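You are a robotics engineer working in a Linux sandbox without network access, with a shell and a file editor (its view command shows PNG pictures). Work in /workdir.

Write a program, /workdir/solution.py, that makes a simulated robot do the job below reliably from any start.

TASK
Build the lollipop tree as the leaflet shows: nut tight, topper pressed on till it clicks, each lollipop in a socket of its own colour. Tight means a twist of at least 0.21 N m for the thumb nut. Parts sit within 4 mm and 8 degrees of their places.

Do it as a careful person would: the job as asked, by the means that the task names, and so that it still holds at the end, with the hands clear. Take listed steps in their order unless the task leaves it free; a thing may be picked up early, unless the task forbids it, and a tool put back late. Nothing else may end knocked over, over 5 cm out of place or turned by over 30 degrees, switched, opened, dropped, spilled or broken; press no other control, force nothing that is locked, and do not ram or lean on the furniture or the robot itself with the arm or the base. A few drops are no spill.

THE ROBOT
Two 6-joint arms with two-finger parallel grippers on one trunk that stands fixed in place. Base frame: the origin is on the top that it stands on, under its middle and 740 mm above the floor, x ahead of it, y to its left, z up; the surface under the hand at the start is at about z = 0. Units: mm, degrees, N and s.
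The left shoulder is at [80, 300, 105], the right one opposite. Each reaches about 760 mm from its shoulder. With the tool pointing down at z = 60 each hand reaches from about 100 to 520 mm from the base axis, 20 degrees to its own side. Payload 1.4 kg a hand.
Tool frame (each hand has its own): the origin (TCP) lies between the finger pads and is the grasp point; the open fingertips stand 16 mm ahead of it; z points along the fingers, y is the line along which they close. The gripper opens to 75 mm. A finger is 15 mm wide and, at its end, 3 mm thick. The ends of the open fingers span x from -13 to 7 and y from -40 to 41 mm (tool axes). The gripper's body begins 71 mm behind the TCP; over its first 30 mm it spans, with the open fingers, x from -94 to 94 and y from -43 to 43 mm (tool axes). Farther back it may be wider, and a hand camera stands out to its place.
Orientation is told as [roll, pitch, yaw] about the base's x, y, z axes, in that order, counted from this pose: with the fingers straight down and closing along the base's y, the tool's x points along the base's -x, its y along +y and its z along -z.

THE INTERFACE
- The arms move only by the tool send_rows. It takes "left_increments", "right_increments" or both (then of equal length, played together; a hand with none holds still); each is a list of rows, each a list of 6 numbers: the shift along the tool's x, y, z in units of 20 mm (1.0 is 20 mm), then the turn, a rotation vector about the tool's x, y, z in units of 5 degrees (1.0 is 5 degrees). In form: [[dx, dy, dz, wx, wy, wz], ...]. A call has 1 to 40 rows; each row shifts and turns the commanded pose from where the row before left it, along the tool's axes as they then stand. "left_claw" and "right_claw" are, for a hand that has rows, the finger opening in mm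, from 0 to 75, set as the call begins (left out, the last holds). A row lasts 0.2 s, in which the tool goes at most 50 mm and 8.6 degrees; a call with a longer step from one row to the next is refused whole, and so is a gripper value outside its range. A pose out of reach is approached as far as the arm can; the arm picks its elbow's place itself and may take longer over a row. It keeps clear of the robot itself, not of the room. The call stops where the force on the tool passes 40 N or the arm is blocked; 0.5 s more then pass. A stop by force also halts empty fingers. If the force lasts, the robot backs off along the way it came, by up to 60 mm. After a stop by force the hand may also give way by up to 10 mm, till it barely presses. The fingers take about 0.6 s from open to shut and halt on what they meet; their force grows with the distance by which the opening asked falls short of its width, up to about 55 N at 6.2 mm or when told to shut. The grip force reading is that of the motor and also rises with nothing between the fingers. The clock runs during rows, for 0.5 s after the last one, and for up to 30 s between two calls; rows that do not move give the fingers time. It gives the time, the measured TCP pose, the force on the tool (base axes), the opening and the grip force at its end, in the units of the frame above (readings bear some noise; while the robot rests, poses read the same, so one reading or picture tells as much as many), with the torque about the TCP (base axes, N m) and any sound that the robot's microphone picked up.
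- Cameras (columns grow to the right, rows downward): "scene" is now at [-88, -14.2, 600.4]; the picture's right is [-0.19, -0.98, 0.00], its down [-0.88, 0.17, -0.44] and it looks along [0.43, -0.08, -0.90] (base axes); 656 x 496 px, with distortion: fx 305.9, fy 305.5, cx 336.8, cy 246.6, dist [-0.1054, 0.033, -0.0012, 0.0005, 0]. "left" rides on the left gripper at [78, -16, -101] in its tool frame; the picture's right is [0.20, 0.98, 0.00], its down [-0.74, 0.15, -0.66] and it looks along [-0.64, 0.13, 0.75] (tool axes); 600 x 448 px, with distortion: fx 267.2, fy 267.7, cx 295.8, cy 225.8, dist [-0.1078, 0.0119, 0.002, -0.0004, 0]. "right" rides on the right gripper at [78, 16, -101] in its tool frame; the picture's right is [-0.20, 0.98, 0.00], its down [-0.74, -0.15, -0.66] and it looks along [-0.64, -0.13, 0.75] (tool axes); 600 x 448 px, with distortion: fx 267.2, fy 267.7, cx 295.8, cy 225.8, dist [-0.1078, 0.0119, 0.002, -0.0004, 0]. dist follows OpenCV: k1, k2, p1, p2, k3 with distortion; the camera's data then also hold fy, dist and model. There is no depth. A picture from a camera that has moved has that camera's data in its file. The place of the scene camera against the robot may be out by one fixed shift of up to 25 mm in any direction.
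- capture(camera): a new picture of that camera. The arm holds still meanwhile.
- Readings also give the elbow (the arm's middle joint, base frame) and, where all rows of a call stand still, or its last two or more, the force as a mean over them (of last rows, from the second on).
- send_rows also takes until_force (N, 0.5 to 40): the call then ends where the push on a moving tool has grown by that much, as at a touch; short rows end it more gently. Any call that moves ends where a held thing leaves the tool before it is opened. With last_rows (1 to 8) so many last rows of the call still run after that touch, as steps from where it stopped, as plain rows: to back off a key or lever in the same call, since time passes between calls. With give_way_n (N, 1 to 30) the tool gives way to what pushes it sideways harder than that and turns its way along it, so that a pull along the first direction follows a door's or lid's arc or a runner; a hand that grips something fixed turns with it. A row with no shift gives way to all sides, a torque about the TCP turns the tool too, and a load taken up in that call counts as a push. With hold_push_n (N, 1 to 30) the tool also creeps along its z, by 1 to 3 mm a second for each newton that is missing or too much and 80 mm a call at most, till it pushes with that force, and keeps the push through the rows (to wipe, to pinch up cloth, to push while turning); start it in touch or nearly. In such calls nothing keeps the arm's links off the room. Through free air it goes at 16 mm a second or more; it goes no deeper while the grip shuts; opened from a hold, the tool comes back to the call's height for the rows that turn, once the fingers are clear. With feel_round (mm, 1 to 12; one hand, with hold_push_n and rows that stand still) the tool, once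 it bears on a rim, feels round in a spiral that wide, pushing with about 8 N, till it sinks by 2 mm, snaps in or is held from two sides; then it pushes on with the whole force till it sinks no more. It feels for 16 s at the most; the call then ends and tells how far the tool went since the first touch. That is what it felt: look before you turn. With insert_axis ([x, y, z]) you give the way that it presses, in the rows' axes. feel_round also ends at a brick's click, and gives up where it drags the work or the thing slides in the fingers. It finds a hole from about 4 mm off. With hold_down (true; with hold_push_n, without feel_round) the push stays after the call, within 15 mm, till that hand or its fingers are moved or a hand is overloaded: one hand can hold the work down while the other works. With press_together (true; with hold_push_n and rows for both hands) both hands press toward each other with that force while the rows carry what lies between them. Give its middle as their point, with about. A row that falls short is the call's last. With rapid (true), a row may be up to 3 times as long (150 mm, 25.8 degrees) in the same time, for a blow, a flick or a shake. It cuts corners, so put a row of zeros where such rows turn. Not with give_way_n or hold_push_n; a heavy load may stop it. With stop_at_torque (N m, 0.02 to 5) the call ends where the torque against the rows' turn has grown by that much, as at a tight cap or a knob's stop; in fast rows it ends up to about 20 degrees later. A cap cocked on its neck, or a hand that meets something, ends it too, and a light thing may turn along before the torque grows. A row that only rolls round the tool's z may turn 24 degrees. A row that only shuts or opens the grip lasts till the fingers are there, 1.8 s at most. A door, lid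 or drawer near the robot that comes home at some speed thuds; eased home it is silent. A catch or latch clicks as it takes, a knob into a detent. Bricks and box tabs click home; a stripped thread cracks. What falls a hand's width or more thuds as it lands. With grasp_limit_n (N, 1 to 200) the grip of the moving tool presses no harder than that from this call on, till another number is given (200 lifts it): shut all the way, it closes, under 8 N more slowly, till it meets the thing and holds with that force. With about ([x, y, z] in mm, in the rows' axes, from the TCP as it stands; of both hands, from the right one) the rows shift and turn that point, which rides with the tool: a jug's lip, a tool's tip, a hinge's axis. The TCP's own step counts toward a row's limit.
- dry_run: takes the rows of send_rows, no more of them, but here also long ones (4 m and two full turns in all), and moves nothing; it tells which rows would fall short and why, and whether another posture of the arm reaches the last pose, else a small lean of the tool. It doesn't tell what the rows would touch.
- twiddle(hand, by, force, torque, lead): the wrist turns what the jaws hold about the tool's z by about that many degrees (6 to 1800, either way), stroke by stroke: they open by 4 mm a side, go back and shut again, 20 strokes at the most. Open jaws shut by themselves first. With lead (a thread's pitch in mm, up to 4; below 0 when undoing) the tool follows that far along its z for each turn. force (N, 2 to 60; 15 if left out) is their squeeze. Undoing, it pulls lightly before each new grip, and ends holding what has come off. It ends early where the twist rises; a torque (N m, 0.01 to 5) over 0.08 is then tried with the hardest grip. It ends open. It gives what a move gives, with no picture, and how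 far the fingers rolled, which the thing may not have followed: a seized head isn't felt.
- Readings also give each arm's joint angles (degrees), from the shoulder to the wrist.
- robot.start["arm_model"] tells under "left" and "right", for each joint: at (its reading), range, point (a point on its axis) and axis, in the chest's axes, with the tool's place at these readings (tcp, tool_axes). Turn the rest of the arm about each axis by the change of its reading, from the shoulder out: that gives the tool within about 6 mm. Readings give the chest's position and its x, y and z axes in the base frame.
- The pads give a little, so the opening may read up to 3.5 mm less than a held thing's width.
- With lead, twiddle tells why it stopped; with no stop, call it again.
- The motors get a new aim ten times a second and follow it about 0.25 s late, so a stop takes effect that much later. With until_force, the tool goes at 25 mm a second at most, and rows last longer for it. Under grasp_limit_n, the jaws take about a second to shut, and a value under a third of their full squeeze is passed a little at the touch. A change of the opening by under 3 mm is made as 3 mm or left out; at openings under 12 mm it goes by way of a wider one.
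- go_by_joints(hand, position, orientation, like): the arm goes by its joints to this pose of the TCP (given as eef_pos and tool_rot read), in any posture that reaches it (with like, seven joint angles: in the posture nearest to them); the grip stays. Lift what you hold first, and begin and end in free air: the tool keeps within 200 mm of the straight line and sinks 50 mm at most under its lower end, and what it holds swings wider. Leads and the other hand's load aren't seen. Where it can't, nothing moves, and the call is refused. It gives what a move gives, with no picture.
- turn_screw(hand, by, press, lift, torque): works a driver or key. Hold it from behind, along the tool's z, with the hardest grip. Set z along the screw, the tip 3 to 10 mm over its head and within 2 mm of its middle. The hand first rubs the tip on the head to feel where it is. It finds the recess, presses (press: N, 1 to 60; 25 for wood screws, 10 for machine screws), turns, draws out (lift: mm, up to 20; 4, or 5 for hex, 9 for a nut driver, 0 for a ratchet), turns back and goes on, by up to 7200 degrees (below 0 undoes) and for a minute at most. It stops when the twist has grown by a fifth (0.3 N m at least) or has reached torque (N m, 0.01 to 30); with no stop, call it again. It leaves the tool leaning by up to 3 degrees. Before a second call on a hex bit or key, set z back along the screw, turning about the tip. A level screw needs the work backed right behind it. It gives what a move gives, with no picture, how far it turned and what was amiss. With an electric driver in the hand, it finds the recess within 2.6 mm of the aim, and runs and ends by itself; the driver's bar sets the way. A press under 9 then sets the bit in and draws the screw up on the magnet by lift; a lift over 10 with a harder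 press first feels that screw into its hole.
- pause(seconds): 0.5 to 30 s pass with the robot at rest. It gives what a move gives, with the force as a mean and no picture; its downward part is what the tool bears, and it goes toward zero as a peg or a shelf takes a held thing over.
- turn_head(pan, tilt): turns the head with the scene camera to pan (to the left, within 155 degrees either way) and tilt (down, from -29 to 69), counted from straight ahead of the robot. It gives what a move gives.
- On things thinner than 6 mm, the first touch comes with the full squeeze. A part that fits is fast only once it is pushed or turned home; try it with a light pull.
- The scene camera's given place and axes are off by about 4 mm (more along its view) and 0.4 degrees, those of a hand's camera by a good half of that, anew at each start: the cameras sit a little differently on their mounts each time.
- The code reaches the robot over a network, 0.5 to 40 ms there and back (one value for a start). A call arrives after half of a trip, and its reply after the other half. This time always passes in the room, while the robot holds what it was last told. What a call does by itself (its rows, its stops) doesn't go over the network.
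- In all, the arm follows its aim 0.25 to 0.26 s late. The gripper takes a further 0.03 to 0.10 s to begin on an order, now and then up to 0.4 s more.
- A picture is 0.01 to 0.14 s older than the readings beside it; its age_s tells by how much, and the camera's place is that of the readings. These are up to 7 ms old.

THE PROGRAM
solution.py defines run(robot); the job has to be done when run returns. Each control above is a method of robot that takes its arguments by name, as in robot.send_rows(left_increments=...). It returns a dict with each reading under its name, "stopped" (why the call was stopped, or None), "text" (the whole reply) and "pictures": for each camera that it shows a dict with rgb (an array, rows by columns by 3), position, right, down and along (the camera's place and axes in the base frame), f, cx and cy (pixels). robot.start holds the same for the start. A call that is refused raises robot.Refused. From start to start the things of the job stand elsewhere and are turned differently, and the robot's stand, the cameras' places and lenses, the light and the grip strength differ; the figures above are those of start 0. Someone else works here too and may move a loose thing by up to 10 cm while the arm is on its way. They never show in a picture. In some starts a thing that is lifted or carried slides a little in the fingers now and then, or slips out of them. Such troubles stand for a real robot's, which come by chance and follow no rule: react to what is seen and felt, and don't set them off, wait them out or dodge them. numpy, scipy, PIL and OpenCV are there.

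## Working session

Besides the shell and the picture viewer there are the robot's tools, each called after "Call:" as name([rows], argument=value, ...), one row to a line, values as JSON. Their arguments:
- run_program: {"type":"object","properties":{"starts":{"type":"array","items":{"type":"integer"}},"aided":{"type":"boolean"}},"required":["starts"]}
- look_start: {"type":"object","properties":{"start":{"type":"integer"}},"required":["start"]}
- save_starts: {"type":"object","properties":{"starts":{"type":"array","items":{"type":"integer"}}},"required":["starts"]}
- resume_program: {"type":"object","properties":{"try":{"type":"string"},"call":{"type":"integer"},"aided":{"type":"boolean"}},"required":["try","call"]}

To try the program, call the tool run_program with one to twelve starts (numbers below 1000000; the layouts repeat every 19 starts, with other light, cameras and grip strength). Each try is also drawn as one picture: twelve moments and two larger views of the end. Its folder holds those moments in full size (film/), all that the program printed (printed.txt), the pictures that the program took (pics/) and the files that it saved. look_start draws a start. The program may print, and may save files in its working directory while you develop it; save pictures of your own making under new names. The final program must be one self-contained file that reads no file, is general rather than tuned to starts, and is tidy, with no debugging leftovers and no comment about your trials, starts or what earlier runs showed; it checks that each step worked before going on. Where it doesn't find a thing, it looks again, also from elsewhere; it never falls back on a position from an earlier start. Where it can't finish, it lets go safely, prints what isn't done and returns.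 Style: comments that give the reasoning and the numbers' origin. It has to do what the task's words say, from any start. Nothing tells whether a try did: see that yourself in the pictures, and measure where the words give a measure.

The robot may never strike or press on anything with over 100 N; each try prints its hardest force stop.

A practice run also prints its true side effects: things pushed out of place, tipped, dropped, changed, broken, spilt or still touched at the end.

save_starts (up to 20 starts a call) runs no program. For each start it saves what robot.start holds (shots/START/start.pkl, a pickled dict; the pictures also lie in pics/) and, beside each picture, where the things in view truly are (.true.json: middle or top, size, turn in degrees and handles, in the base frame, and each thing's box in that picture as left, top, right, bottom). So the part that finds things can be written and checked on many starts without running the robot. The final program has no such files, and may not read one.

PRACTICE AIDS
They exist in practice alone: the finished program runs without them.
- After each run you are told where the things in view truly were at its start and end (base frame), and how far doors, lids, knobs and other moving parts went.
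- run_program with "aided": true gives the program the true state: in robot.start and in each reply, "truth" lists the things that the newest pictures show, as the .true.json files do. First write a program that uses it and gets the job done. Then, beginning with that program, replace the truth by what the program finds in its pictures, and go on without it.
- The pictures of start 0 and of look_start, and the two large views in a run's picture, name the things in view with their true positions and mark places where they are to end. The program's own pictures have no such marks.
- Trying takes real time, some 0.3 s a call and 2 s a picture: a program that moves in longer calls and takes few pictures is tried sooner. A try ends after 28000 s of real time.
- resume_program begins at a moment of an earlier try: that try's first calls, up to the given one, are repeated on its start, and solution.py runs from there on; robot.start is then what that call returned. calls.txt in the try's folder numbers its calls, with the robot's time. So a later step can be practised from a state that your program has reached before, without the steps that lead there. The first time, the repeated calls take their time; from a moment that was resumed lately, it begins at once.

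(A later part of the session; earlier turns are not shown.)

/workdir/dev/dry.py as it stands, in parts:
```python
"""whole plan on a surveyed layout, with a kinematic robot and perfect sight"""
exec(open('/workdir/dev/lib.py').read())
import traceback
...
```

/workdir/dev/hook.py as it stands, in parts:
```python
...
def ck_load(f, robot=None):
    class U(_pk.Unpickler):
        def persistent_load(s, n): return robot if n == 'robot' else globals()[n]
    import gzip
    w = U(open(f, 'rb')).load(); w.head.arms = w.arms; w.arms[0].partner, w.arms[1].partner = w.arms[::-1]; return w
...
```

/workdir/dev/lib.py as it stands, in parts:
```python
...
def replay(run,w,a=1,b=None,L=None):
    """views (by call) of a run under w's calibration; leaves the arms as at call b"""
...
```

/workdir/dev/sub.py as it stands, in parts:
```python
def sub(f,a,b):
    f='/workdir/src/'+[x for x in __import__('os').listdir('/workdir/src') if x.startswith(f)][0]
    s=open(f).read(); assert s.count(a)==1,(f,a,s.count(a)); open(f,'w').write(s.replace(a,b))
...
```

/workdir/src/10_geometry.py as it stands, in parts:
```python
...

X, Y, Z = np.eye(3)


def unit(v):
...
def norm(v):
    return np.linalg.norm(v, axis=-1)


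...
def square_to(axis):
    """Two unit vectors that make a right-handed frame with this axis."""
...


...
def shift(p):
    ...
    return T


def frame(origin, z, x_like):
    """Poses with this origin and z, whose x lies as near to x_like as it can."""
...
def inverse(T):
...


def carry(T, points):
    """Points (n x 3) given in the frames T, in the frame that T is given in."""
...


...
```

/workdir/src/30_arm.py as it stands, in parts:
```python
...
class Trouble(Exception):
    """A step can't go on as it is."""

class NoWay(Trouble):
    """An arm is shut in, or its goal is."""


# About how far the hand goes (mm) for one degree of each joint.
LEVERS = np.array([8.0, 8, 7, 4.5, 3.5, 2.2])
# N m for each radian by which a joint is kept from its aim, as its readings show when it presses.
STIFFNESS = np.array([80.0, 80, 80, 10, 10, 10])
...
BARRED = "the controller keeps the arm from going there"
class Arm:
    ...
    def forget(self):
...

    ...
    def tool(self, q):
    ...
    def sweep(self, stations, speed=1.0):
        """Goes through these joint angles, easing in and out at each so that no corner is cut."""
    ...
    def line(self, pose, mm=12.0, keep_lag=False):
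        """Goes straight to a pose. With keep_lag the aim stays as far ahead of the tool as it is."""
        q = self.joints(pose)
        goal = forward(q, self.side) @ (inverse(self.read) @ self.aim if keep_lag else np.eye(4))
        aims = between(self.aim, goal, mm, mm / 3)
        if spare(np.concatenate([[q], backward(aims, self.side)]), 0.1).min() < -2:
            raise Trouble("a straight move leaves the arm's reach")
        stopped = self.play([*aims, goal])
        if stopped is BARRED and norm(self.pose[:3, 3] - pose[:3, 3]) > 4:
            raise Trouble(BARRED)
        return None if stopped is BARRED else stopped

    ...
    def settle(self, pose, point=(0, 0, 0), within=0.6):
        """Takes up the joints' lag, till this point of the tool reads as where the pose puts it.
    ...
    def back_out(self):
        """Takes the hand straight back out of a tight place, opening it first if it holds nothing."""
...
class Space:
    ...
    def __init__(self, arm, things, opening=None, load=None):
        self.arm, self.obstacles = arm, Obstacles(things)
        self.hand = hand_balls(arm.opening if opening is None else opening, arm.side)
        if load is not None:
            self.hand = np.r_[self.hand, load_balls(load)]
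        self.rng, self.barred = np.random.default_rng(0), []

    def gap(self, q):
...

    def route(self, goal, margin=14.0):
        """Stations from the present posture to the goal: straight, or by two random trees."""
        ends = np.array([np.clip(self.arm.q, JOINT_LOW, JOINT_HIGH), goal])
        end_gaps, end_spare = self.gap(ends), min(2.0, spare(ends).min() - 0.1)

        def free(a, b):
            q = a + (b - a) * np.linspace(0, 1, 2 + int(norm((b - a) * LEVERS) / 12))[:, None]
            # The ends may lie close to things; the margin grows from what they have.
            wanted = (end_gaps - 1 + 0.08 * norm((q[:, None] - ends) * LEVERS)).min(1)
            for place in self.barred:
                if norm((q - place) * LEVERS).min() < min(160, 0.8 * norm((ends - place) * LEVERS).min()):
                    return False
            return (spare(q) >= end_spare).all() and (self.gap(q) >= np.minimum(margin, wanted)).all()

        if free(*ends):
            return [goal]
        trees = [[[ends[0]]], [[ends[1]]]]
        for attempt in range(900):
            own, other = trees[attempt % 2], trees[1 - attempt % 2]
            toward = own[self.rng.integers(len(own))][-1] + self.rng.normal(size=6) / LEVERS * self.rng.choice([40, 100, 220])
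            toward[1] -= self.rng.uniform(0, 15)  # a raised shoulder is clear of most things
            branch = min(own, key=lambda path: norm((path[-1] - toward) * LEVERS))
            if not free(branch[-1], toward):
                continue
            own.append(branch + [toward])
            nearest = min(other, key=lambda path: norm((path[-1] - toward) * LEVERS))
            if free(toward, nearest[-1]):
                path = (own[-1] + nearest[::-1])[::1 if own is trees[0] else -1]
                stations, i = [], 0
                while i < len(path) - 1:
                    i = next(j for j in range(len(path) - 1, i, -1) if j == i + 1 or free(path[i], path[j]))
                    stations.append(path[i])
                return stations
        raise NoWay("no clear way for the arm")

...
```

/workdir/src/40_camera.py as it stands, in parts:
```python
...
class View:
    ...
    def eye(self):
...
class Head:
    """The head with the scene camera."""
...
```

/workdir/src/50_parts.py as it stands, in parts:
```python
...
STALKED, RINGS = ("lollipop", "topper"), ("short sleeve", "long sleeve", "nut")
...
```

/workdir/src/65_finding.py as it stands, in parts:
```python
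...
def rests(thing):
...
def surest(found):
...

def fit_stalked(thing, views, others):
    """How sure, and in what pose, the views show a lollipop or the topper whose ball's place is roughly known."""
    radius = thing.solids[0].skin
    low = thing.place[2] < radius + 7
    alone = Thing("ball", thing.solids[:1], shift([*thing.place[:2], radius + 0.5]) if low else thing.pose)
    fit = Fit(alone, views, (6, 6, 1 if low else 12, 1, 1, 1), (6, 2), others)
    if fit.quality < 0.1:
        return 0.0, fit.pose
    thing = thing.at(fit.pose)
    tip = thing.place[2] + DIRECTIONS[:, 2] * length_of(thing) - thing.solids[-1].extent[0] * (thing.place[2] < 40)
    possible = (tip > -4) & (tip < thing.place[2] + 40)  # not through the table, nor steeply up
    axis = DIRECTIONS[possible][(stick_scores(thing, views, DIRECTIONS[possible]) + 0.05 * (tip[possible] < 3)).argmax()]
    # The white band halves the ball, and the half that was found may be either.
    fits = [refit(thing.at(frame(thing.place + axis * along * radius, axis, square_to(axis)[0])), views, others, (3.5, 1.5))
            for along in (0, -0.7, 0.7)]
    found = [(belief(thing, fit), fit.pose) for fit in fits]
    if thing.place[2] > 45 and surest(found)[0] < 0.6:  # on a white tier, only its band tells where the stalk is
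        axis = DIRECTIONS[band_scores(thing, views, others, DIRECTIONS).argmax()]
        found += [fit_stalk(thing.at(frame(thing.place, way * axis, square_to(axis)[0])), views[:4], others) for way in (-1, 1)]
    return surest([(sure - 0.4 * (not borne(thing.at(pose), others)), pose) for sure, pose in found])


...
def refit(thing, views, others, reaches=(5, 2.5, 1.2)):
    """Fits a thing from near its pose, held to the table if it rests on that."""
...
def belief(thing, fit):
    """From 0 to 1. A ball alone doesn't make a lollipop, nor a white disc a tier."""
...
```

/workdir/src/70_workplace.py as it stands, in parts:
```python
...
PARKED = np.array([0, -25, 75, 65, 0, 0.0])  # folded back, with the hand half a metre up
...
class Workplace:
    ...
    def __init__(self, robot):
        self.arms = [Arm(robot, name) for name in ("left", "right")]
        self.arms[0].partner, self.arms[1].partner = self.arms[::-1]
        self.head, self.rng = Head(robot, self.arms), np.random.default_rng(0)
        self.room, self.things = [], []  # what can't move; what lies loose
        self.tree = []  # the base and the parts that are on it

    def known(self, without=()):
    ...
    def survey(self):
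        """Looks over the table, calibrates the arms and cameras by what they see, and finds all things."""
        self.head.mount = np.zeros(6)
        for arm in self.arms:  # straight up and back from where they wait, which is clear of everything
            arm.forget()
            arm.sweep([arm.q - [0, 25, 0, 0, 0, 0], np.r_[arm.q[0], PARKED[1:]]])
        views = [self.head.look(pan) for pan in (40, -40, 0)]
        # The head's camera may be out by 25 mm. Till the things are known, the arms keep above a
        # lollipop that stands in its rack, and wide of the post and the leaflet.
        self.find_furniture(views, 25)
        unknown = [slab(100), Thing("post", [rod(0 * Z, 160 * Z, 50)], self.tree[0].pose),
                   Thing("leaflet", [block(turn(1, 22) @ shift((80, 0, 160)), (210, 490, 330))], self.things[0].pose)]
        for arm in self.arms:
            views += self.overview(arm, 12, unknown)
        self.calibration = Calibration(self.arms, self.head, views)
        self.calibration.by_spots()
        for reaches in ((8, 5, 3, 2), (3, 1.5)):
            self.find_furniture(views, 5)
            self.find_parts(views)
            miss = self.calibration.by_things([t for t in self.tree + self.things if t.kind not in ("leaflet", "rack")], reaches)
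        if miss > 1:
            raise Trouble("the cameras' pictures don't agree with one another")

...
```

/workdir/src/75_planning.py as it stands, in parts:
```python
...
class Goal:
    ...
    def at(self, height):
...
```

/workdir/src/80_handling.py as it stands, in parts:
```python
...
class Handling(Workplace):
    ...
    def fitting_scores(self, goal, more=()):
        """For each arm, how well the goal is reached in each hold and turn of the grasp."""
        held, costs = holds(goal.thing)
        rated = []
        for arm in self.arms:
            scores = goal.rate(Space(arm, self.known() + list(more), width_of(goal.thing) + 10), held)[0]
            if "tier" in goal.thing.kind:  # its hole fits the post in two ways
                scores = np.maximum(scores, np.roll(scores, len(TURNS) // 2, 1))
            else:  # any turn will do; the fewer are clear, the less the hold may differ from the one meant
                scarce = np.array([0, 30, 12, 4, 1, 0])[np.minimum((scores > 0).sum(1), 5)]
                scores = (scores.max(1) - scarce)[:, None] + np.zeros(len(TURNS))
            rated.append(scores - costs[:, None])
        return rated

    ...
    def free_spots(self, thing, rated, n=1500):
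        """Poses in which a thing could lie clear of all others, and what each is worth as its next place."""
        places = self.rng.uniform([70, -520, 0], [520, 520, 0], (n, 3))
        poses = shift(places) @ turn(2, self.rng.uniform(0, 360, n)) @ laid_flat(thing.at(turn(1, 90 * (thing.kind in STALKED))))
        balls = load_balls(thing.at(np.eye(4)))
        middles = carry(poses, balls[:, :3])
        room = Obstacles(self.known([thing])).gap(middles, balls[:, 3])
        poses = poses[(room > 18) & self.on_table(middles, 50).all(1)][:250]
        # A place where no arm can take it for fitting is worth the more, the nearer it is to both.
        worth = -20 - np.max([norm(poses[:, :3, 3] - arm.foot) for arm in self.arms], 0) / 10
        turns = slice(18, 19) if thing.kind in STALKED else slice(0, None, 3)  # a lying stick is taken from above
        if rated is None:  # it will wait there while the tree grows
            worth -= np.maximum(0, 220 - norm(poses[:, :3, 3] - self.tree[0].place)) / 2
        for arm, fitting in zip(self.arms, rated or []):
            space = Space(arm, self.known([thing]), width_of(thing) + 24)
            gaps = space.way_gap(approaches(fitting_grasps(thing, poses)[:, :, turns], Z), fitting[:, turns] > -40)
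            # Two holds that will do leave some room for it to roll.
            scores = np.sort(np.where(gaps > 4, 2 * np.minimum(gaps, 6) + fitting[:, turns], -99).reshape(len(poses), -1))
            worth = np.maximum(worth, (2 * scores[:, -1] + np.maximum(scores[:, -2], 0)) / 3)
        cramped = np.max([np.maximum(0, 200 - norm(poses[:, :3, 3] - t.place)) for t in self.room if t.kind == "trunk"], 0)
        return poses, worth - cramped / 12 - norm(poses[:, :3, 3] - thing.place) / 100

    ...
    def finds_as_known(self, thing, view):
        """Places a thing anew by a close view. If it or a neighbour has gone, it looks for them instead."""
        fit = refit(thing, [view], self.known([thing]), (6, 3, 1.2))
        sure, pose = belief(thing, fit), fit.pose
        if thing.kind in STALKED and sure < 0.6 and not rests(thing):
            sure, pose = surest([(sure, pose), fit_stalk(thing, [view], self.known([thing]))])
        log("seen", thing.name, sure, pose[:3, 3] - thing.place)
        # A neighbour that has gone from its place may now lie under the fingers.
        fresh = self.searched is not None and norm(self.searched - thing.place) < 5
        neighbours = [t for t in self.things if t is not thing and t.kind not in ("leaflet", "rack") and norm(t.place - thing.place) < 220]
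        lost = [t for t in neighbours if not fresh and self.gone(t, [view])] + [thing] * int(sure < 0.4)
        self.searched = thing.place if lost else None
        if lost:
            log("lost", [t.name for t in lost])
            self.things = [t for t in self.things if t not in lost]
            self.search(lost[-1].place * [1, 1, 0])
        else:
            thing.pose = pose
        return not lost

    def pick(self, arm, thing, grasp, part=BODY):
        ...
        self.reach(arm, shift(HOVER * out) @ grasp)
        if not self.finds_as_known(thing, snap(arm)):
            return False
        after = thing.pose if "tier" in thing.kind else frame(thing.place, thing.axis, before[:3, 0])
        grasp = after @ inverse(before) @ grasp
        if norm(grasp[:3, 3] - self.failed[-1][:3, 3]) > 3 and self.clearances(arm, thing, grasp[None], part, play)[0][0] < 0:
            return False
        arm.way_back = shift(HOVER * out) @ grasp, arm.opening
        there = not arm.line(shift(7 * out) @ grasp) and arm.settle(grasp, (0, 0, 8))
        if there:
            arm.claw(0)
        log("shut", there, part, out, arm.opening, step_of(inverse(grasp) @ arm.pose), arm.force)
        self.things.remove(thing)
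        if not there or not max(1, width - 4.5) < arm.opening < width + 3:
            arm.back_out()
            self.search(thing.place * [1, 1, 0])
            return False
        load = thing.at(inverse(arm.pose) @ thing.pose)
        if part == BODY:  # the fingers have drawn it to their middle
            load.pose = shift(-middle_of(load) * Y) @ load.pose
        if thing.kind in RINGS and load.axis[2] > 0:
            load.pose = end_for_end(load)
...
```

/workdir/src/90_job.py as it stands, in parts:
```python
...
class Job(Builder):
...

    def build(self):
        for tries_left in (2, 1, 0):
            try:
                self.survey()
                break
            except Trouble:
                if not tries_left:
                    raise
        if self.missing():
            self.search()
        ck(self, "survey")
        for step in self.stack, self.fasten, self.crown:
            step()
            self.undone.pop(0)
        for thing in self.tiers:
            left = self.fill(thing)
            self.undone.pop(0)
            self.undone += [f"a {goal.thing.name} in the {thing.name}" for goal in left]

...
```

```bash
cd /workdir && cp -r src dev/old/src_050 && cat dev/sub.py && cat > /tmp/ed1.py <<'EOF'
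exec(open('/workdir/dev/sub.py').read())
sub('10','X, Y, Z = np.eye(3)\n','X, Y, Z = np.eye(3)\nRNG = np.random.default_rng(0)\n')
sub('30','''        self.rng, self.barred = np.random.default_rng(0), []
''','''        self.barred = []  # postures that the controller wouldn't go through
''')
sub('30','''    def route(self, goal, margin=14.0):
        """Stations from the present posture to the goal: straight, or by two random trees."""
''','''    def route(self, goal):
        """Stations from the present posture to the goal: straight, or by two random trees.

        It keeps 14 mm off all things, which covers the arm's lag; where that finds no way, 6.
        """
''')
sub('30','        def free(a, b):\n','        def free(a, b, margin):\n')
sub('30','        if free(*ends):\n','        if free(*ends, 14):\n')
sub('30','        for attempt in range(900):\n','        for attempt, margin in enumerate([14] * 1200 + [6] * 1200):\n')
sub('30','if not free(branch[-1], toward):','if not free(branch[-1], toward, margin):')
sub('30','if free(toward, nearest[-1]):','if free(toward, nearest[-1], margin):')
sub('30','or free(path[i], path[j]))','or free(path[i], path[j], margin))')
sub('70','''        self.head, self.rng = Head(robot, self.arms), np.random.default_rng(0)
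''','''        self.head = Head(robot, self.arms)
''')
sub('70','''        for arm in self.arms:  # straight up and back from where they wait, which is clear of everything
            arm.forget()
            arm.sweep([arm.q - [0, 25, 0, 0, 0, 0], np.r_[arm.q[0], PARKED[1:]]])
''','''        for arm in self.arms:
            arm.forget()
''')
sub('90','''    def build(self):
''','''    def build(self):
        for arm in self.arms:  # straight up and back from where they wait, which is clear of everything
            arm.sweep([arm.q - [0, 25, 0, 0, 0, 0], np.r_[arm.q[0], PARKED[1:]]])
''')
sub('65','''    # The white band halves the ball, and the half that was found may be either.
    fits = [refit(thing.at(frame(thing.place + axis * along * radius, axis, square_to(axis)[0])), views, others, (3.5, 1.5))
            for along in (0, -0.7, 0.7)]
    found = [(belief(thing, fit), fit.pose) for fit in fits]
''','''    found = fits_by_halves(thing.at(frame(thing.place, axis, square_to(axis)[0])), views, others)
''')
sub('65','''def fit_stalked(thing, views, others):
''','''def fits_by_halves(thing, views, others):
    """Beliefs and poses from three starts along the stalk: the white band halves the ball, and either half may pass for it."""
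    starts = thing.pose @ shift(np.outer((0, -0.7, 0.7), thing.solids[0].skin * Z))
    fits = [refit(thing.at(start), views, others, (3.5, 1.5)) for start in starts]
    return [(belief(thing, fit), fit.pose) for fit in fits]


def fit_stalked(thing, views, others):
''')
sub('80','''        if thing.kind in STALKED and sure < 0.6 and not rests(thing):
''','''        if thing.kind in STALKED and sure < 0.7:
            sure, pose = surest([(sure, pose), *fits_by_halves(thing.at(pose), [view], self.known([thing]))])
        if thing.kind in STALKED and sure < 0.6 and not rests(thing):
''')
EOF
python /tmp/ed1.py && sed -i 's/self\.rng\./RNG./g' src/*.py && grep -n "rng" src/*.py
cat > /tmp/u6.py <<'EOF'
exec(open('/workdir/dev/lib.py').read())
def log(*a): pass
for run,call,name,cam,place in (('050_start27',64,'yellow lollipop',1,(450,-5)),('050_start27',576,'yellow lollipop',0,(91,56)),('031_start15',464,'topper',None,None),('050_start33',437,'topper',None,None),('050_start32',558,'yellow lollipop',None,None),('031_start18',1091,'purple lollipop',None,None)):
    fs=[f for f in glob.glob(f'/workdir/runs/{run}/ck_*.pkl') if int(f.split('ck_')[1].split('_')[0])<call]
    w=ck_load(max(fs,key=lambda f:int(f.split('ck_')[1].split('_')[0])))
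    v=replay(run,w,call,call+1)[call]
    t=min([t for t in w.things if t.name==name],key=lambda t:norm(t.place-v.tool[:3,3]))
    fit=refit(t,[v],w.known([t]),(6,3,1.2))
    print(run,call,round(belief(t,fit),2),[(round(float(s),2),carry(inverse(t.pose),[p[:3,3]])[0]) for s,p in fits_by_halves(t.at(fit.pose),[v],w.known([t]))])
EOF
python /tmp/u6.py
```

```text
def sub(f,a,b):
    f='/workdir/src/'+[x for x in __import__('os').listdir('/workdir/src') if x.startswith(f)][0]
    s=open(f).read(); assert s.count(a)==1,(f,a,s.count(a)); open(f,'w').write(s.replace(a,b))
def cut(f,a,b,new):
    "replace from the start of a up to the start of b (None: the end)"
    f='/workdir/src/'+[x for x in __import__('os').listdir('/workdir/src') if x.startswith(f)][0]
    s=open(f).read(); assert s.count(a)==1,(f,a,s.count(a)); i=s.index(a); j=s.index(b,i+1) if b else len(s); open(f,'w').write(s[:i]+new+s[j:])
src/10_geometry.py:8:RNG = np.random.default_rng(0)
050_start27 64 0.49 [(0.49, array([-0.27, -0.11,  1.11])), (0.89, array([ 1.24, -0.52, -9.63])), (0.38, array([-1.64,  0.53, 10.25]))]
050_start27 576 0.43 [(0.48, array([ 0.1 ,  4.77, -0.68])), (0.87, array([  1.57,   5.16, -10.89])), (0.35, array([-1.26,  4.54,  8.66]))]
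031_start15 464 0.45 [(0.42, array([-0.04, -1.39,  0.65])), (0.05, array([  1.81,   1.34, -12.32])), (0.0, array([-2.11, -1.57, 14.94]))]
050_start33 437 0.53 [(0.55, array([ 0.39, -0.3 , -1.58])), (0.34, array([  1.44,   0.84, -10.02])), (0.11, array([-1.84, -0.47, 13.11]))]
050_start32 558 0.66 [(0.82, array([-0.61, -3.41,  0.18])), (0.43, array([-0.26, -1.07, -9.07])), (0.48, array([-0.14, -1.06, 11.87]))]
031_start18 1091 0.56 [(0.54, array([-0.66,  6.65,  4.57])), (0.9, array([ 0.98,  6.43, -7.1 ])), (0.0, array([-1.84,  6.59, 12.57]))]
```

```bash
cd /workdir && cat > /tmp/ed2.py <<'EOF'
exec(open('/workdir/dev/sub.py').read())
sub('30','''class NoWay(Trouble):
    """An arm is shut in, or its goal is."""
''','''class NoWay(Trouble):
    """An arm is shut in, or its goal is."""


class Barred(Trouble):
    """The controller stopped a hand short of the robot's own body; nothing was touched."""
''')
sub('30','''            raise Trouble(BARRED)
''','''            raise Barred(BARRED)
''')
sub('80','''        there = not arm.line(shift(7 * out) @ grasp) and arm.settle(grasp, (0, 0, 8))
''','''        try:
            there = not arm.line(shift(7 * out) @ grasp) and arm.settle(grasp, (0, 0, 8))
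        except Barred:
            arm.back_out()
            return False
''')
sub('80','worth - cramped / 12 -','worth - cramped / 5 -')
EOF
python /tmp/ed2.py; ls runs | grep start0; for f in dev/e9.py dev/e10.py dev/e11.py dev/e12.py; do echo "== $f"; cat $f; done
```

```text
002_start0
003_start0
006_start0
007_start0
010_start0
022_start0
023_start0
024_start0
025_start0
026_start0
027_start0
028_start0
029_start0
032_start0
033_start0
034_start0
035_start0
036_start0
037_start0
038_start0
039_start0
040_start0
041_start0
042_start0
043_start0
044_start0
045_start0
046_start0
047_start0
048_start0
049_start0
== dev/e9.py
def experiment(robot, w):
    t = [t for t in w.things if t.kind == 'lollipop' and t.place[2] > 70][0]
    other, arm = w.arms; r = min((x for x in w.things if x.kind == 'rack'), key=lambda x: norm(x.place - t.place))
    w.room += ck_load('/workdir/runs/022_start0/ck_579_lollipop.pkl').tree
    held = np.array([shift((-7, 0, -8)) @ turn(1, s) for s in (-75, -65, -55, 55, 65, 75)])
    grasps = (upright(t) @ TURNS @ inverse(held)[:, None]).reshape(-1, 4, 4)
    q = arm.joints(grasps); give = norm((forward(q + arm.lead(q, Z, t.place), -1) - forward(q, -1))[:, :3, 3])
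    sc = w.grasp_scores(arm, t, grasps) - np.nan_to_num(give, nan=99); k = sc.argmax()
    g = grasps[k]; log('score', sc.max(), (sc > -40).sum(), g[:3, 2], g[:3, 0], give[k]); pull = 75 / give[k]
    arm.claw(45); w.reach(arm, shift(30 * Z) @ g); v = snap(arm); f = refit(t, [v], w.known([t])); log(belief(t, f), f.pose[:3, 3] - t.place); g = shift(f.pose[:3, 3] - t.place) @ g; t.pose = f.pose
    arm.line(shift(7 * Z) @ g); arm.settle(g)
    n, tip, near, OPEN = 40000, np.array([0, 0, 15.5]), t.place * [1, 1, 0] + 25 * Z, 50
    points = carry(r.pose, w.rng.uniform(-1, 1, (n, 3)) * (r.solids[0].half - 12) * [1, 1, 0] + RACK_TOP * Z)
    ahead = unit(w.rng.normal(size=(n, 3)) * [0.5, 0.5, 0] - Z)
    poses = frame(points, ahead, Z * w.rng.choice([-1, 1], (n, 1))) @ shift(-tip); q = other.joints(poses)
    tips = carry(inverse(r.pose) @ poses, [tip + Y * OPEN / 2, tip - Y * OPEN / 2]); inside = (np.abs(tips[..., :2]) < r.solids[0].half[:2] - 8).all((1, 2))
    lead = other.lead(q, -Z, points); give = norm((forward(q + lead, 1) - forward(q, 1))[:, :3, 3])
    good = np.flatnonzero((spare(q) > 3) & (spare(q + lead * 20) > 0) & inside)[:2500]
    space = Space(other, w.known() + [arm.as_seen(), arm.as_seen().at(shift(40 * Z))], OPEN)
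    gaps = space.way_gap(shift([12 * Z, 45 * Z]) @ poses[good, None])
    costs = np.where(gaps > 4, norm(points[good] - near) + give[good] * 12, np.inf); k = good[costs.argmin()]; pose = poses[k]
    log(len(good), np.isfinite(costs).sum(), points[k] - near, pose[:3, 2], give[k], lead[k])
    other.claw(OPEN); w.travel(other, other.joints(shift(45 * Z) @ pose)); other.line(shift(12 * Z) @ pose); other.settle(shift(4 * Z) @ pose, tip)
    rest = shift(-2 * Z) @ other.aim; F = min(25, 80 / give[k])
    log(other.press(rest, -F * Z, tip), F, other.force, step_of(inverse(pose) @ other.pose)); snap(other)
    log(arm.claw(0), arm.opening); snap(arm); start = arm.read; c = carry(start, carry(inverse(arm.pose), [t.place]))[0]; mid = carry(inverse(start), [c])[0]; risen = 0
    for i in range(25):
        s = arm.press(shift((risen + 2) * Z) @ start, pull * Z, mid) or arm.play([arm.aim] * 8)
        risen = carry(arm.read, [mid])[0, 2] - c[2]; snap(arm)
        log(pull, s and s[:44], risen, arm.force, arm.opening, np.array(arm.reply['left_wrist_force']), np.array(arm.reply['left_eef_pos']), tru(robot, t.name, t.place))
        if s: other.note(arm.reply); other.aim = other.read; log(other.press(rest, -F * Z, tip))
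        if risen > 26 or arm.opening < 20: break
    arm.line(arm.pose); snap(arm); other.press(rest, 0 * Z, tip); snap(other); other.line(shift(45 * Z) @ pose); snap(other)
== dev/e10.py
def experiment(robot, w):
    w.play = 12; w.searched = None; w.failed = []
    t = [t for t in w.things if racked(t)][0]
    arm = w.arms[0]; r = min((x for x in w.things if x.kind == 'rack'), key=lambda x: norm(x.place - t.place))
    for a in w.arms: a.width = 0; a.aim = a.read
    A = 60
    grasps = (stances(t)[0] @ TURNS @ inverse(np.array([hold(t, s) for s in (10, 20, 30)]))[:, None]).reshape(-1, 4, 4)
    ways = (shift(t.place) @ turn(2, [-A, -A / 2, 0, A / 2, A]) @ shift(-t.place)) @ grasps[:, None]
    sc = w.grasp_scores(arm, t, grasps, BODY) + np.minimum(8, Space(arm, w.known([t]), 40).way_gap(ways))
    g = grasps[sc.argmax()]; log('score', sc.max(), g[:3, 2])
    arm.claw(45); w.reach(arm, shift(30 * Z) @ g); v = snap(arm); f = refit(t, [v], w.known([t])); g = shift(f.pose[:3, 3] - t.place) @ g; t.pose = f.pose
    arm.line(shift(7 * Z) @ g); arm.settle(g); arm.claw(23)
    def rep(s, stop=None):
        v = snap(arm); f = Fit(r, [v], (5, 5, 5, 5, 5, 8), (8, 4, 2), [t]); r.pose = f.pose
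        log(s, stop, arm.pose[2, 3] - g[2, 3], arm.force, arm.opening, arm.reply['left_grip_force'], 'rack', f.quality, 'z at stick', (r.place[2] - (t.place - r.place)[:2] @ r.axis[:2]), r.place, angle(r.axis, Z), bearing(r.pose[:3, 0]), tru(robot, t.name, t.place))
    rep('shut')
    for h in (6, 12):
        rep('lift', arm.line(shift(h * Z) @ g, 2))
    for k in range(14):
        a = A * np.arcsin(0.95 * np.sin(np.linspace(0, 4 * np.pi, 79))) / np.arcsin(0.95)
        rep('twist', arm.follow(shift(t.place + (12 + 1.5 * k) * Z) @ turn(2, a) @ shift(-t.place) @ g))
    rep('up', arm.line(shift(40 * Z) @ g, 2))
== dev/e11.py
def experiment(robot, w):
    w.play = 12; w.searched = None; w.failed = []
    t = [t for t in w.things if racked(t)][0]
    arm = w.arms[0]; r = min((x for x in w.things if x.kind == 'rack'), key=lambda x: norm(x.place - t.place))
    for a in w.arms: a.width = 0; a.aim = a.read
    A = 14; row, across = r.pose[:3, 0].copy(), r.pose[:3, 1].copy()
    def rocked(c, a, g): return shift(c) @ np.array([pose_of(np.r_[0, 0, 0, across * x]) for x in a]) @ shift(-c * 0 - c0) @ g
    c0 = t.place * [1, 1, 0] + 15 * Z
    grasps = (stances(t)[0] @ turn(2, np.arange(0, 360, 5)) @ inverse(np.array([hold(t, s) for s in (25, 35, 45)]))[:, None]).reshape(-1, 4, 4)
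    grasps = grasps[np.abs(grasps[:, :3, 1] @ row) > 0.96]
    ways = np.array([rocked(c0, [-A, 0, A], g) for g in grasps])
    sc = w.grasp_scores(arm, t, grasps, BODY) + np.minimum(8, Space(arm, w.known([t]), 40).way_gap(ways))
    g = grasps[sc.argmax()]; log('score', sc.max(), g[:3, 2], g[:3, 1], row)
    arm.claw(45); w.reach(arm, shift(30 * Z) @ g); v = snap(arm); f = refit(t, [v], w.known([t])); g = shift(f.pose[:3, 3] - t.place) @ g; t.pose = f.pose
    r.pose = refit(r, [v], [t]).pose; c0 = t.place * [1, 1, 0] + 15 * Z
    arm.line(shift(7 * Z) @ g); arm.settle(g); arm.claw(0)
    held = inverse(arm.pose) @ t.pose
    def rep(s, stop=None):
        v = snap(arm); f = Fit(r, [v], (5, 5, 3, 3, 3, 8), (8, 4, 2), [t]); r.pose = f.pose
        now = t.at(arm.pose @ held); f2 = Fit(now, [v], (1, 1, 1, 6, 6, 1), (5, 2.5, 1.2), [r]); now = now.at(f2.pose)
        loc = inverse(r.pose) @ now.pose; top = loc[:3, 3] + loc[:3, 2] * (loc[2, 3] - 25) / -loc[2, 2]
        log(s, stop and stop[:50], (arm.pose - g)[:3, 3], arm.force, arm.opening, 'rack', f.quality, r.place, angle(r.axis, Z), bearing(r.pose[:3, 0]), 'stick', f2.quality, top[:2], loc[:3, 2] * 57, tru(robot, t.name, t.place))
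    rep('shut')
    c = c0 - 5 * Z; a = 0
    for k in range(8):
        b = A * (1 if k % 2 == 0 else -1); d = c0 - 5 * Z + row * min(16, 3 * (k + 1))
        n = 10; poses = np.array([rocked(c + (d - c) * s, [a + (b - a) * s], g)[0] for s in np.linspace(0, 1, n + 1)[1:]])
        rep(f'rock {b}', arm.follow(poses)); c, a = d, b
    rep('mid', arm.line(rocked(c + 5 * Z, [0], g)[0], 3))
    rep('up', arm.line(rocked(c + 15 * Z, [0], g)[0], 3))
    rep('up', arm.line(rocked(c + 35 * Z, [0], g)[0], 3))
== dev/e12.py
def experiment(robot, w):
    w.play = 12; w.searched = None; w.failed = []
    t = [t for t in w.things if racked(t)][0]
    arm, other = w.arms; r = min((x for x in w.things if x.kind == 'rack'), key=lambda x: norm(x.place - t.place))
    for a in w.arms: a.width = 0; a.aim = a.read
    A, F, tip = 40, 9, np.array([0, 0, 15.5])
    def twisted(g, a, h=0): return shift(t.place + h * Z) @ turn(2, a) @ shift(-t.place) @ g
    H = shift((-6, 0, -5)) @ turn(1, 10); grasps = stances(t)[0] @ TURNS[::2] @ inverse(H)
    ways = np.array([twisted(g, np.array([-A, -A / 2, 0, A / 2, A])) for g in grasps])
    sc = w.grasp_scores(arm, t, grasps, BODY) + np.minimum(8, Space(arm, w.known([t]), 40).way_gap(ways))
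    n = 60000
    points = carry(r.pose, w.rng.uniform(-1, 1, (n, 3)) * (r.solids[0].half - 20) * [1, 1, 0] + RACK_TOP * Z)
    poses = frame(points, unit(w.rng.normal(size=(n, 3)) * [1, 1, 0] - Z), w.rng.normal(size=(n, 3))) @ shift(-tip)
    q = other.joints(poses); lead = other.lead(q, -F * Z, points); give = norm((forward(q + lead / F, 1) - forward(q, 1))[:, :3, 3])
    good = np.flatnonzero((spare(q) > 3) & (spare(q + lead) > 0) & (poses[:, 2, 2] < -0.58))[:1500]
    hb = hand_balls(0, other.side); hb = hb[hb[:, 2] < -25]; good = good[(carry(poses[good], hb[:, :3])[..., 2] - hb[:, 3]).min(1) > RACK_TOP + 14]
    good = good[Space(other, w.known(), 0).way_gap(shift([8 * Z, 45 * Z]) @ poses[good, None]) > 4]
    local = carry(inverse(r.pose), points[good]); stick = carry(inverse(r.pose), [t.place])[0]; half = r.solids[0].half
    share = np.min([(half[k] + s * local[:, k]) / (half[k] + s * stick[k]) for k in (0, 1) for s in (-1, 1)], 0)
    best = (-1,)
    for g, way, s in zip(grasps, ways, sc):
        if s < 10: continue
        mid, rad = arm.balls(arm.joints(way), hand_balls(40, arm.side))
        swept = Thing('arm', [ball(m, x) for m, x in zip(mid.reshape(-1, 3), rad.ravel())], np.eye(4))
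        gaps = Obstacles([swept]).gap(*other.balls(q[good], hand_balls(0, other.side)))
        val = np.where(gaps > 20, share * np.minimum(1.5, 78 / give[good] / F), -9)
        log('grasp', s, g[:3, 0], val.max(), (gaps > 20).sum())
        if val.max() > best[0]: best = (val.max(), g, poses[good[val.argmax()]], local[val.argmax()], share[val.argmax()], give[good[val.argmax()]])
    _, g, pose, loc, sh, gv = best; F = min(14, 78 / gv); log('F', F, gv)
    log('plan', stick, loc, sh, pose[:3, 2], pose[:3, 0], g[:3, 0])
    if not hasattr(robot, '_r'): return
    arm.claw(45); w.reach(arm, shift(30 * Z) @ g); v = snap(arm); f = refit(t, [v], w.known([t])); g = shift(f.pose[:3, 3] - t.place) @ g; t.pose = f.pose
    arm.line(shift(7 * Z) @ g); arm.settle(g)
    other.claw(0); w.travel(other, other.joints(shift(45 * Z - 30 * pose[:3, 2] * [1, 1, 0]) @ pose)); other.line(shift(10 * Z) @ pose); other.settle(shift(3 * Z) @ pose, tip)
    rest = shift(-2 * Z) @ other.aim
    s = other.press(rest, -F * Z, tip); log(s, other.force, step_of(inverse(pose) @ other.pose)); snap(other)
    if s: return
    arm.claw(0); g = arm.pose; t.pose = shift(carry(g, [H[:3, 3]])[0] - t.place) @ t.pose
    def rep(s, stop=None):
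        snap(arm); snap(other)
        log(s, stop and stop[:60], (arm.pose - g)[:3, 3], arm.force, arm.torque * 10, arm.opening, 'other', np.array(arm.reply['right_wrist_force']), np.array(arm.reply['right_eef_pos']), tru(robot, t.name, t.place))
    rep('shut')
    for k in range(10):
        h = arm.pose[2, 3] - g[2, 3]
        if h > 24 or arm.opening < 20: break
        a = A * np.arcsin(0.95 * np.sin(np.linspace(0, 2 * np.pi, 31))) / np.arcsin(0.95)
        s = arm.follow(twisted(g, a, max(h, 0) + min(4 + 2 * k, 12)))
        rep('twist', s)
        if s: other.note(arm.reply); other.aim = other.read; log(other.press(rest, -F * Z, tip))
    arm.line(arm.pose); other.press(rest, 0 * Z, tip); snap(other)
```

```bash
cd /workdir && for r in 032 033 034 035 036; do echo "== $r"; cut -c1-230 runs/${r}_*start0*/log.txt | head -30; done
```

```text
== 032
60 score 18.0 [ 0.1  0.1 -1. ]
67 shut None 0.42 [ 1.6  2.4 10.1] 25.8 24.4 rack 0.51 z at stick 2.27 [302.6 307.5   3.2] 1.11 -8.81 (array([348., 327.,  52.]), 103.0, 1)
69 lift None 3.38 [ 0.9 -0.5 -3. ] 25.8 23.7 rack 1.0 z at stick 3.28 [301.8 310.8   2.8] 0.88 -10.6 (array([347., 328.,  55.]), 102.0, 2)
71 lift None 9.15 [ 0.  -1.6 -7.1] 25.8 24.1 rack 0.99 z at stick 8.44 [303.9 318.8   6.3] 6.18 -10.89 (array([348., 330.,  60.]), 102.0, 6)
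74 twist None 10.0 [ 1.7 -0.5  2. ] 25.8 24.5 rack 0.12 z at stick 9.63 [301.2 320.8   6.8] 9.28 -15.08 (array([354., 331.,  63.]), 72.0, 9)
77 twist None 10.82 [ 1.4 -1.  -3.5] 25.8 23.9 rack 0.07 z at stick 10.62 [299.7 323.7   8.2] 10.78 -16.46 (array([353., 331.,  64.]), 72.0, 10)
80 twist None 12.42 [-0.1 -0.2  0.2] 25.5 23.8 rack 1.0 z at stick 12.48 [297.9 327.6   8.8] 6.22 -24.52 (array([351., 326.,  64.]), 78.0, 6)
82 twist stopped in row 40 (left hand): the held thing left the tool; the commanded pose is now the measured one 15.76 [ 1.4 -0.8  0.7] 22.8 0.0 rack 0.32 z at stick 3.83 [294.3 333.    2. ] 2.17 -15.94 (array([342., 310.,  51.]),
86 twist None 17.57 [ 1.2 -0.3  0.4] 22.8 0.1 rack 0.3 z at stick -2.31 [294.3 333.2  -0.7] 2.06 -15.74 (array([342., 310.,  51.]), 92.0, 6)
89 twist None 19.97 [ 1.  -0.5  1.2] 22.8 0.2 rack 0.3 z at stick -2.61 [294.2 333.6  -0.8] 2.3 -15.65 (array([342., 310.,  51.]), 92.0, 6)
92 twist None 20.75 [0.9 0.8 0.5] 22.8 0.1 rack 0.32 z at stick -3.8 [294.1 333.7  -1.3] 3.07 -15.64 (array([342., 310.,  51.]), 91.0, 6)
95 twist None 22.78 [ 1.1 -0.8  0.5] 22.8 0.0 rack 0.3 z at stick -5.27 [294.  333.3  -1.9] 4.03 -15.64 (array([342., 310.,  51.]), 92.0, 6)
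98 twist None 24.14 [0.4 0.8 1. ] 22.8 0.1 rack 0.32 z at stick -4.55 [294.  333.3  -1.5] 3.72 -15.57 (array([345., 309.,  51.]), 92.0, 4)
101 twist None 26.74 [-0.6  0.4 -0.3] 22.8 0.0 rack 0.32 z at stick -3.67 [294.2 333.3  -1.3] 2.93 -15.71 (array([345., 309.,  51.]), 92.0, 4)
104 twist None 28.23 [-0.5 -0.3 -0.2] 22.8 0.1 rack 0.32 z at stick -2.65 [294.3 332.7  -1. ] 2.06 -15.74 (array([345., 309.,  51.]), 92.0, 4)
107 twist None 30.23 [ 1.  -0.5  1.5] 22.8 0.0 rack 0.32 z at stick -2.64 [294.2 333.2  -0.8] 2.29 -15.52 (array([345., 309.,  51.]), 92.0, 4)
110 twist None 30.81 [-0.4 -0.1 -0.2] 22.8 0.0 rack 0.32 z at stick -0.63 [294.3 333.3  -0. ] 0.87 -15.68 (array([345., 309.,  51.]), 92.0, 4)
113 twist None 33.67 [ 1.  -0.3  0.9] 22.8 0.0 rack 0.32 z at stick -0.4 [294.3 333.4   0.1] 0.7 -15.7 (array([345., 309.,  51.]), 92.0, 4)
115 up None 40.1 [-0.3 -0.2 -0.1] 22.8 0.0 rack 0.32 z at stick 1.18 [294.4 331.8   0.9] 0.4 -15.96 (array([345., 309.,  51.]), 92.0, 4)
== 033
60 score 18.0 [-0.   0.4 -0.9] [-1.  0.  0.] [1.  0.1 0. ]
70 shut None [1.6 0.7 0.2] [1.5 0.1 6.3] 25.2 rack 0.98 [312.8 297.9   1.1] 0.24 5.28 stick 0.81 [34.4 27.3] [  0.1   0.2 -57. ] (array([350., 326.,  52.]), 108.0, 1)
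72 rock 14 stopped in row 11 (left hand): the force on the to [29.3  2.7 -1.8] [-0.6 -0.6  0. ] 25.5 rack 0.46 [312.1 304.   -2.7] 7.37 7.41 stick 0.75 [52.7 15.8] [ -8.5   7.3 -55.9] (array([373., 327.,  52.]), 110.0, 8)
74 rock -14 stopped in row 5 (left hand): the force on the too [21.2  4.  -2.3] [-1.6  0.1  1.2] 25.5 rack 0.6 [313.4 310.   -4.4] 6.12 6.37 stick 0.78 [41.6 14.7] [ -8.4   6.4 -56. ] (array([364., 329.,  52.]), 109.0, 9)
76 rock 14 stopped in row 3 (left hand): the force on the too [19.1  3.9 -1.8] [-1.6  2.9  1.4] 25.5 rack 0.68 [312.4 313.4  -8.6] 2.2 6.77 stick 0.73 [42.  13.2] [ -6.5   3.  -56.6] (array([363., 329.,  53.]), 109.0, 7)
78 rock -14 stopped in row 2 (left hand): the force on the too [21.7  4.6 -2.1] [ 2.8  1.2 -0.6] 25.5 rack 0.71 [313.5 314.8 -11.6] 0.3 6.61 stick 0.69 [44.3 11.6] [ -6.1   0.1 -56.7] (array([366., 330.,  52.]), 109.0, 6)
80 rock 14 stopped in row 11 (left hand): the force on the to [13.1  4.3 -2. ] [-0.3 -1.6  0.1] 25.5 rack 0.73 [313.  316.2 -11.4] 0.26 7.6 stick 0.66 [44.3 11.2] [ -0.2   0.  -57. ] (array([361., 329.,  53.]), 110.0, 1)
82 rock -14 stopped in row 8 (left hand): the force on the too [24.   2.8 -2.5] [-0.3 -0.3 -0.1] 25.5 rack 0.69 [314.9 314.8 -12. ] 0.48 6.08 stick 0.72 [45.4 12.5] [ -5.8   1.6 -56.7] (array([369., 330.,  52.]), 108.0, 5)
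84 rock 14 stopped in row 3 (left hand): the force on the too [21.8  4.  -2.3] [-3.2  0.8  0.1] 25.5 rack 0.71 [314.2 317.6 -12.7] 0.2 5.73 stick 0.69 [44.9 10.9] [ -4.9   1.  -56.8] (array([367., 331.,  52.]), 109.0, 5)
86 rock -14 stopped in row 10 (left hand): the force on the to [15.3  2.6 -2.2] [0.2 0.6 0. ] 25.2 rack 0.73 [311.6 315.8 -11.8] 0.64 5.19 stick 0.64 [44.6 11.5] [ -2.    0.9 -57. ] (array([362., 329.,  53.]), 108.0, 2)
88 mid None [15.6  1.5 -1.4] [1.1 0.4 0.8] 25.5 rack 0.71 [311.6 314.4 -12.1] 0.91 5.64 stick 0.69 [44.7 11.2] [ -2.1   1.3 -56.9] (array([362., 329.,  53.]), 108.0, 2)
90 up None [15.   1.   6.2] [ 0.6  0.5 -1. ] 25.2 rack 0.74 [314.8 317.2  -6.3] 3.3 5.67 stick 0.72 [42.4 13.1] [ -3.1   0.2 -56.9] (array([362., 330.,  59.]), 108.0, 3)
92 up None [15.   0.6 23.6] [-2.2  0.5 -8.9] 25.5 rack 0.43 [314.7 319.7  -6.9] 5.77 7.16 stick 0.6 [46.1 15.7] [  0.4   0.7 -57. ] (array([363., 332.,  75.]), 109.0, 8)
== 034
60 grasp 18.0 [-0.2 -1.  -0.2] 0.7 171
60 grasp 18.0 [-0.5 -0.9 -0.2] 0.7 150
60 grasp 18.0 [-0.8 -0.6 -0.2] 0.7 157
60 grasp 18.0 [-0.9 -0.3 -0.2] 0.73 175
60 grasp 18.0 [-1.  -0.  -0.2] 0.74 202
60 grasp 18.0 [-0.9  0.3 -0.2] 0.75 244
60 grasp 18.0 [-0.8  0.6 -0.2] 0.78 299
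60 grasp 18.0 [-0.5  0.8 -0.2] 0.78 308
60 plan [35.3 26.7 83.1] [19.2 21.1 25. ] 0.85 [ 0.3  0.8 -0.4] [ 0.9 -0.4 -0.1] [-0.8  0.6 -0.2]
76 stopped in row 18 (right hand): the arm was blocked (hand on something outside); the commanded pose is now the measured one [ 0.1  0.8 -0.7] [ 0.  -8.2 -4.9  0.9  0.3 -1. ]
80 shut None [0. 0. 0.] [-2.3  0.2  0.2] [ 0.9 -1.4 -1.7] 25.5 other [0.3 0.  0.2] [327.1 305.1  43.9] (array([348., 330.,  53.]), 113.0, 2)
83 twist None [-1.1  0.6  2.8] [-1.9 -0.5 -6.4] [-0.3 -0.1 -1.2] 25.5 other [-0.3  0.3  0.6] [327.8 305.8  46.1] (array([354., 323.,  53.]), 97.0, 15)
86 twist None [ 0.1 -0.1  7.1] [ 2.8 -1.9 -3.5] [ 2.3  1.  -1.1] 25.5 other [ 0.2  0.1 -0.8] [326.5 306.7  45.8] (array([361., 320.,  55.]), 99.0, 13)
89 twist stopped in row 6 (left hand): the held thing left the tool;  [-1.2 -1.7 15.9] [-2.4  0.  -1.1] [-0.3 -0.6 -0.5] 0.0 other [0.9 0.2 0.5] [326.7 306.5  45.8] (array([371., 322.,  52.]), 135.0, 10)
90 stopped in row 18 (right hand): the arm was blocked (hand on something outside); the commanded pose is now the measured one
== 035
60 grasp 18.0 [-0.2 -1.  -0.2] 0.62 53
60 grasp 18.0 [-0.5 -0.9 -0.2] 0.53 39
60 grasp 18.0 [-0.8 -0.6 -0.2] 0.53 40
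60 grasp 18.0 [-0.9 -0.3 -0.2] 0.55 47
60 grasp 18.0 [-1.  -0.  -0.2] 0.67 72
60 grasp 18.0 [-0.9  0.3 -0.2] 0.65 119
60 grasp 18.0 [-0.8  0.6 -0.2] 0.69 163
60 grasp 18.0 [-0.5  0.8 -0.2] 0.62 173
60 plan [35.3 26.7 83.1] [ 8.3  9.5 25. ] 0.75 [ 0.6  0.5 -0.7] [-0.6  0.8  0. ] [-0.8  0.6 -0.2]
76 stopped in row 16 (right hand): the arm was blocked (hand on something outside); the commanded pose is now the measured one [ 0.5  1.  -0.3] [ 0.   4.6 -1.7 -1.2 -0.1  0.6]
80 shut None [0. 0. 0.] [-0.6 -1.1  0.1] [ 5.   0.8 -1.4] 24.9 other [-0.1  0.4  0.8] [315.2 299.2  42.5] (array([350., 328.,  52.]), 114.0, 1)
83 twist None [-1.2  2.7  1.9] [-1.9 -2.  -6.4] [ 3.1  0.3 -1.7] 25.2 other [-0.7 -0.7  2.1] [313.9 302.3  45.7] (array([356., 324.,  55.]), 128.0, 18)
86 twist None [-3.2  1.9  5.9] [1.6 0.2 2. ] [1.6 2.6 0.1] 24.9 other [-0.5  0.7  0.3] [309.9 302.   43.7] (array([361., 325.,  58.]), 148.0, 20)
89 twist None [-2.5  0.1 13. ] [-3.  -1.1 -4.8] [ 1.1  3.  -1.6] 24.0 other [0.7 0.2 0.7] [309.  302.1  43.4] (array([370., 328.,  66.]), 161.0, 37)
92 twist None [-0.1  1.2 25.1] [ 1.1 -0.7  1. ] [ 0.3  0.3 -0.1] 23.7 other [ 0.4  0.  -0.1] [308.6 302.3  43.3] (array([368., 331.,  71.]), 151.0, 30)
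== 036
60 grasp 18.0 [-0.2 -1.  -0.2] 0.54 53
60 grasp 18.0 [-0.5 -0.9 -0.2] 0.51 39
60 grasp 18.0 [-0.8 -0.6 -0.2] 0.51 40
60 grasp 18.0 [-0.9 -0.3 -0.2] 0.51 47
60 grasp 18.0 [-1.  -0.  -0.2] 0.55 72
60 grasp 18.0 [-0.9  0.3 -0.2] 0.51 119
60 grasp 18.0 [-0.8  0.6 -0.2] 0.54 163
60 grasp 18.0 [-0.5  0.8 -0.2] 0.54 173
60 F 6.78 11.5
60 plan [35.3 26.7 83.1] [ 6.1 10.3 25. ] 0.73 [ 0.2  0.7 -0.7] [-0.9  0.3  0.1] [-1.  -0.  -0.2]
76 None [-0.3 -0.2  6.6] [-0.6 -4.5 -0.4  0.8 -0.2 -0.2]
80 shut None [0. 0. 0.] [0.7 1.9 3.5] [-4.9  0.3  2.9] 24.3 other [ 0.3 -1.   7.2] [313.9 294.   40.4] (array([347., 329.,  52.]), 110.0, 1)
83 twist stopped in row 23 (left hand): the force on the tool passed  [4.  1.5 1.3] [-0.8 -2.3 -7. ] [ 4.1 -2.2 -0.2] 24.0 other [ 0.   0.3 -0.5] [315.2 298.4  49.1] (array([347., 331.,  54.]), 77.0, 1)
84 stopped in row 10 (left hand): the force on the tool passed its limit at 40 N (the readings are from after the stop); the commanded pose is now the measured one
87 twist None [-1.4  1.7  3.9] [1.5 0.8 0.9] [-2.4  2.5  1.7] 24.0 other [ 0.9 -0.8  0.9] [320.5 294.6  47. ] (array([340., 330.,  60.]), 100.0, 2)
90 twist None [-2.6  2.2 10.6] [ 0.2 -0.4 -1.2] [0.3 0.1 0.4] 23.7 other [ 0.5 -0.8 -0.2] [320.3 294.3  46.5] (array([339., 331.,  67.]), 102.0, 3)
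93 twist None [-2.   1.1 20. ] [ 0.6 -0.1  0.5] [0.3 0.1 0. ] 23.7 other [-0.3 -0.6  0.3] [320.2 294.1  46. ] (array([340., 330.,  76.]), 102.0, 3)
96 twist None [-2.6  1.2 31. ] [ 0.4 -0.1  0.1] [0.3 0.  0.2] 23.7 other [-0.6  0.3 -0.9] [320.1 294.   45.8] (array([339., 330.,  87.]), 102.0, 3)
```

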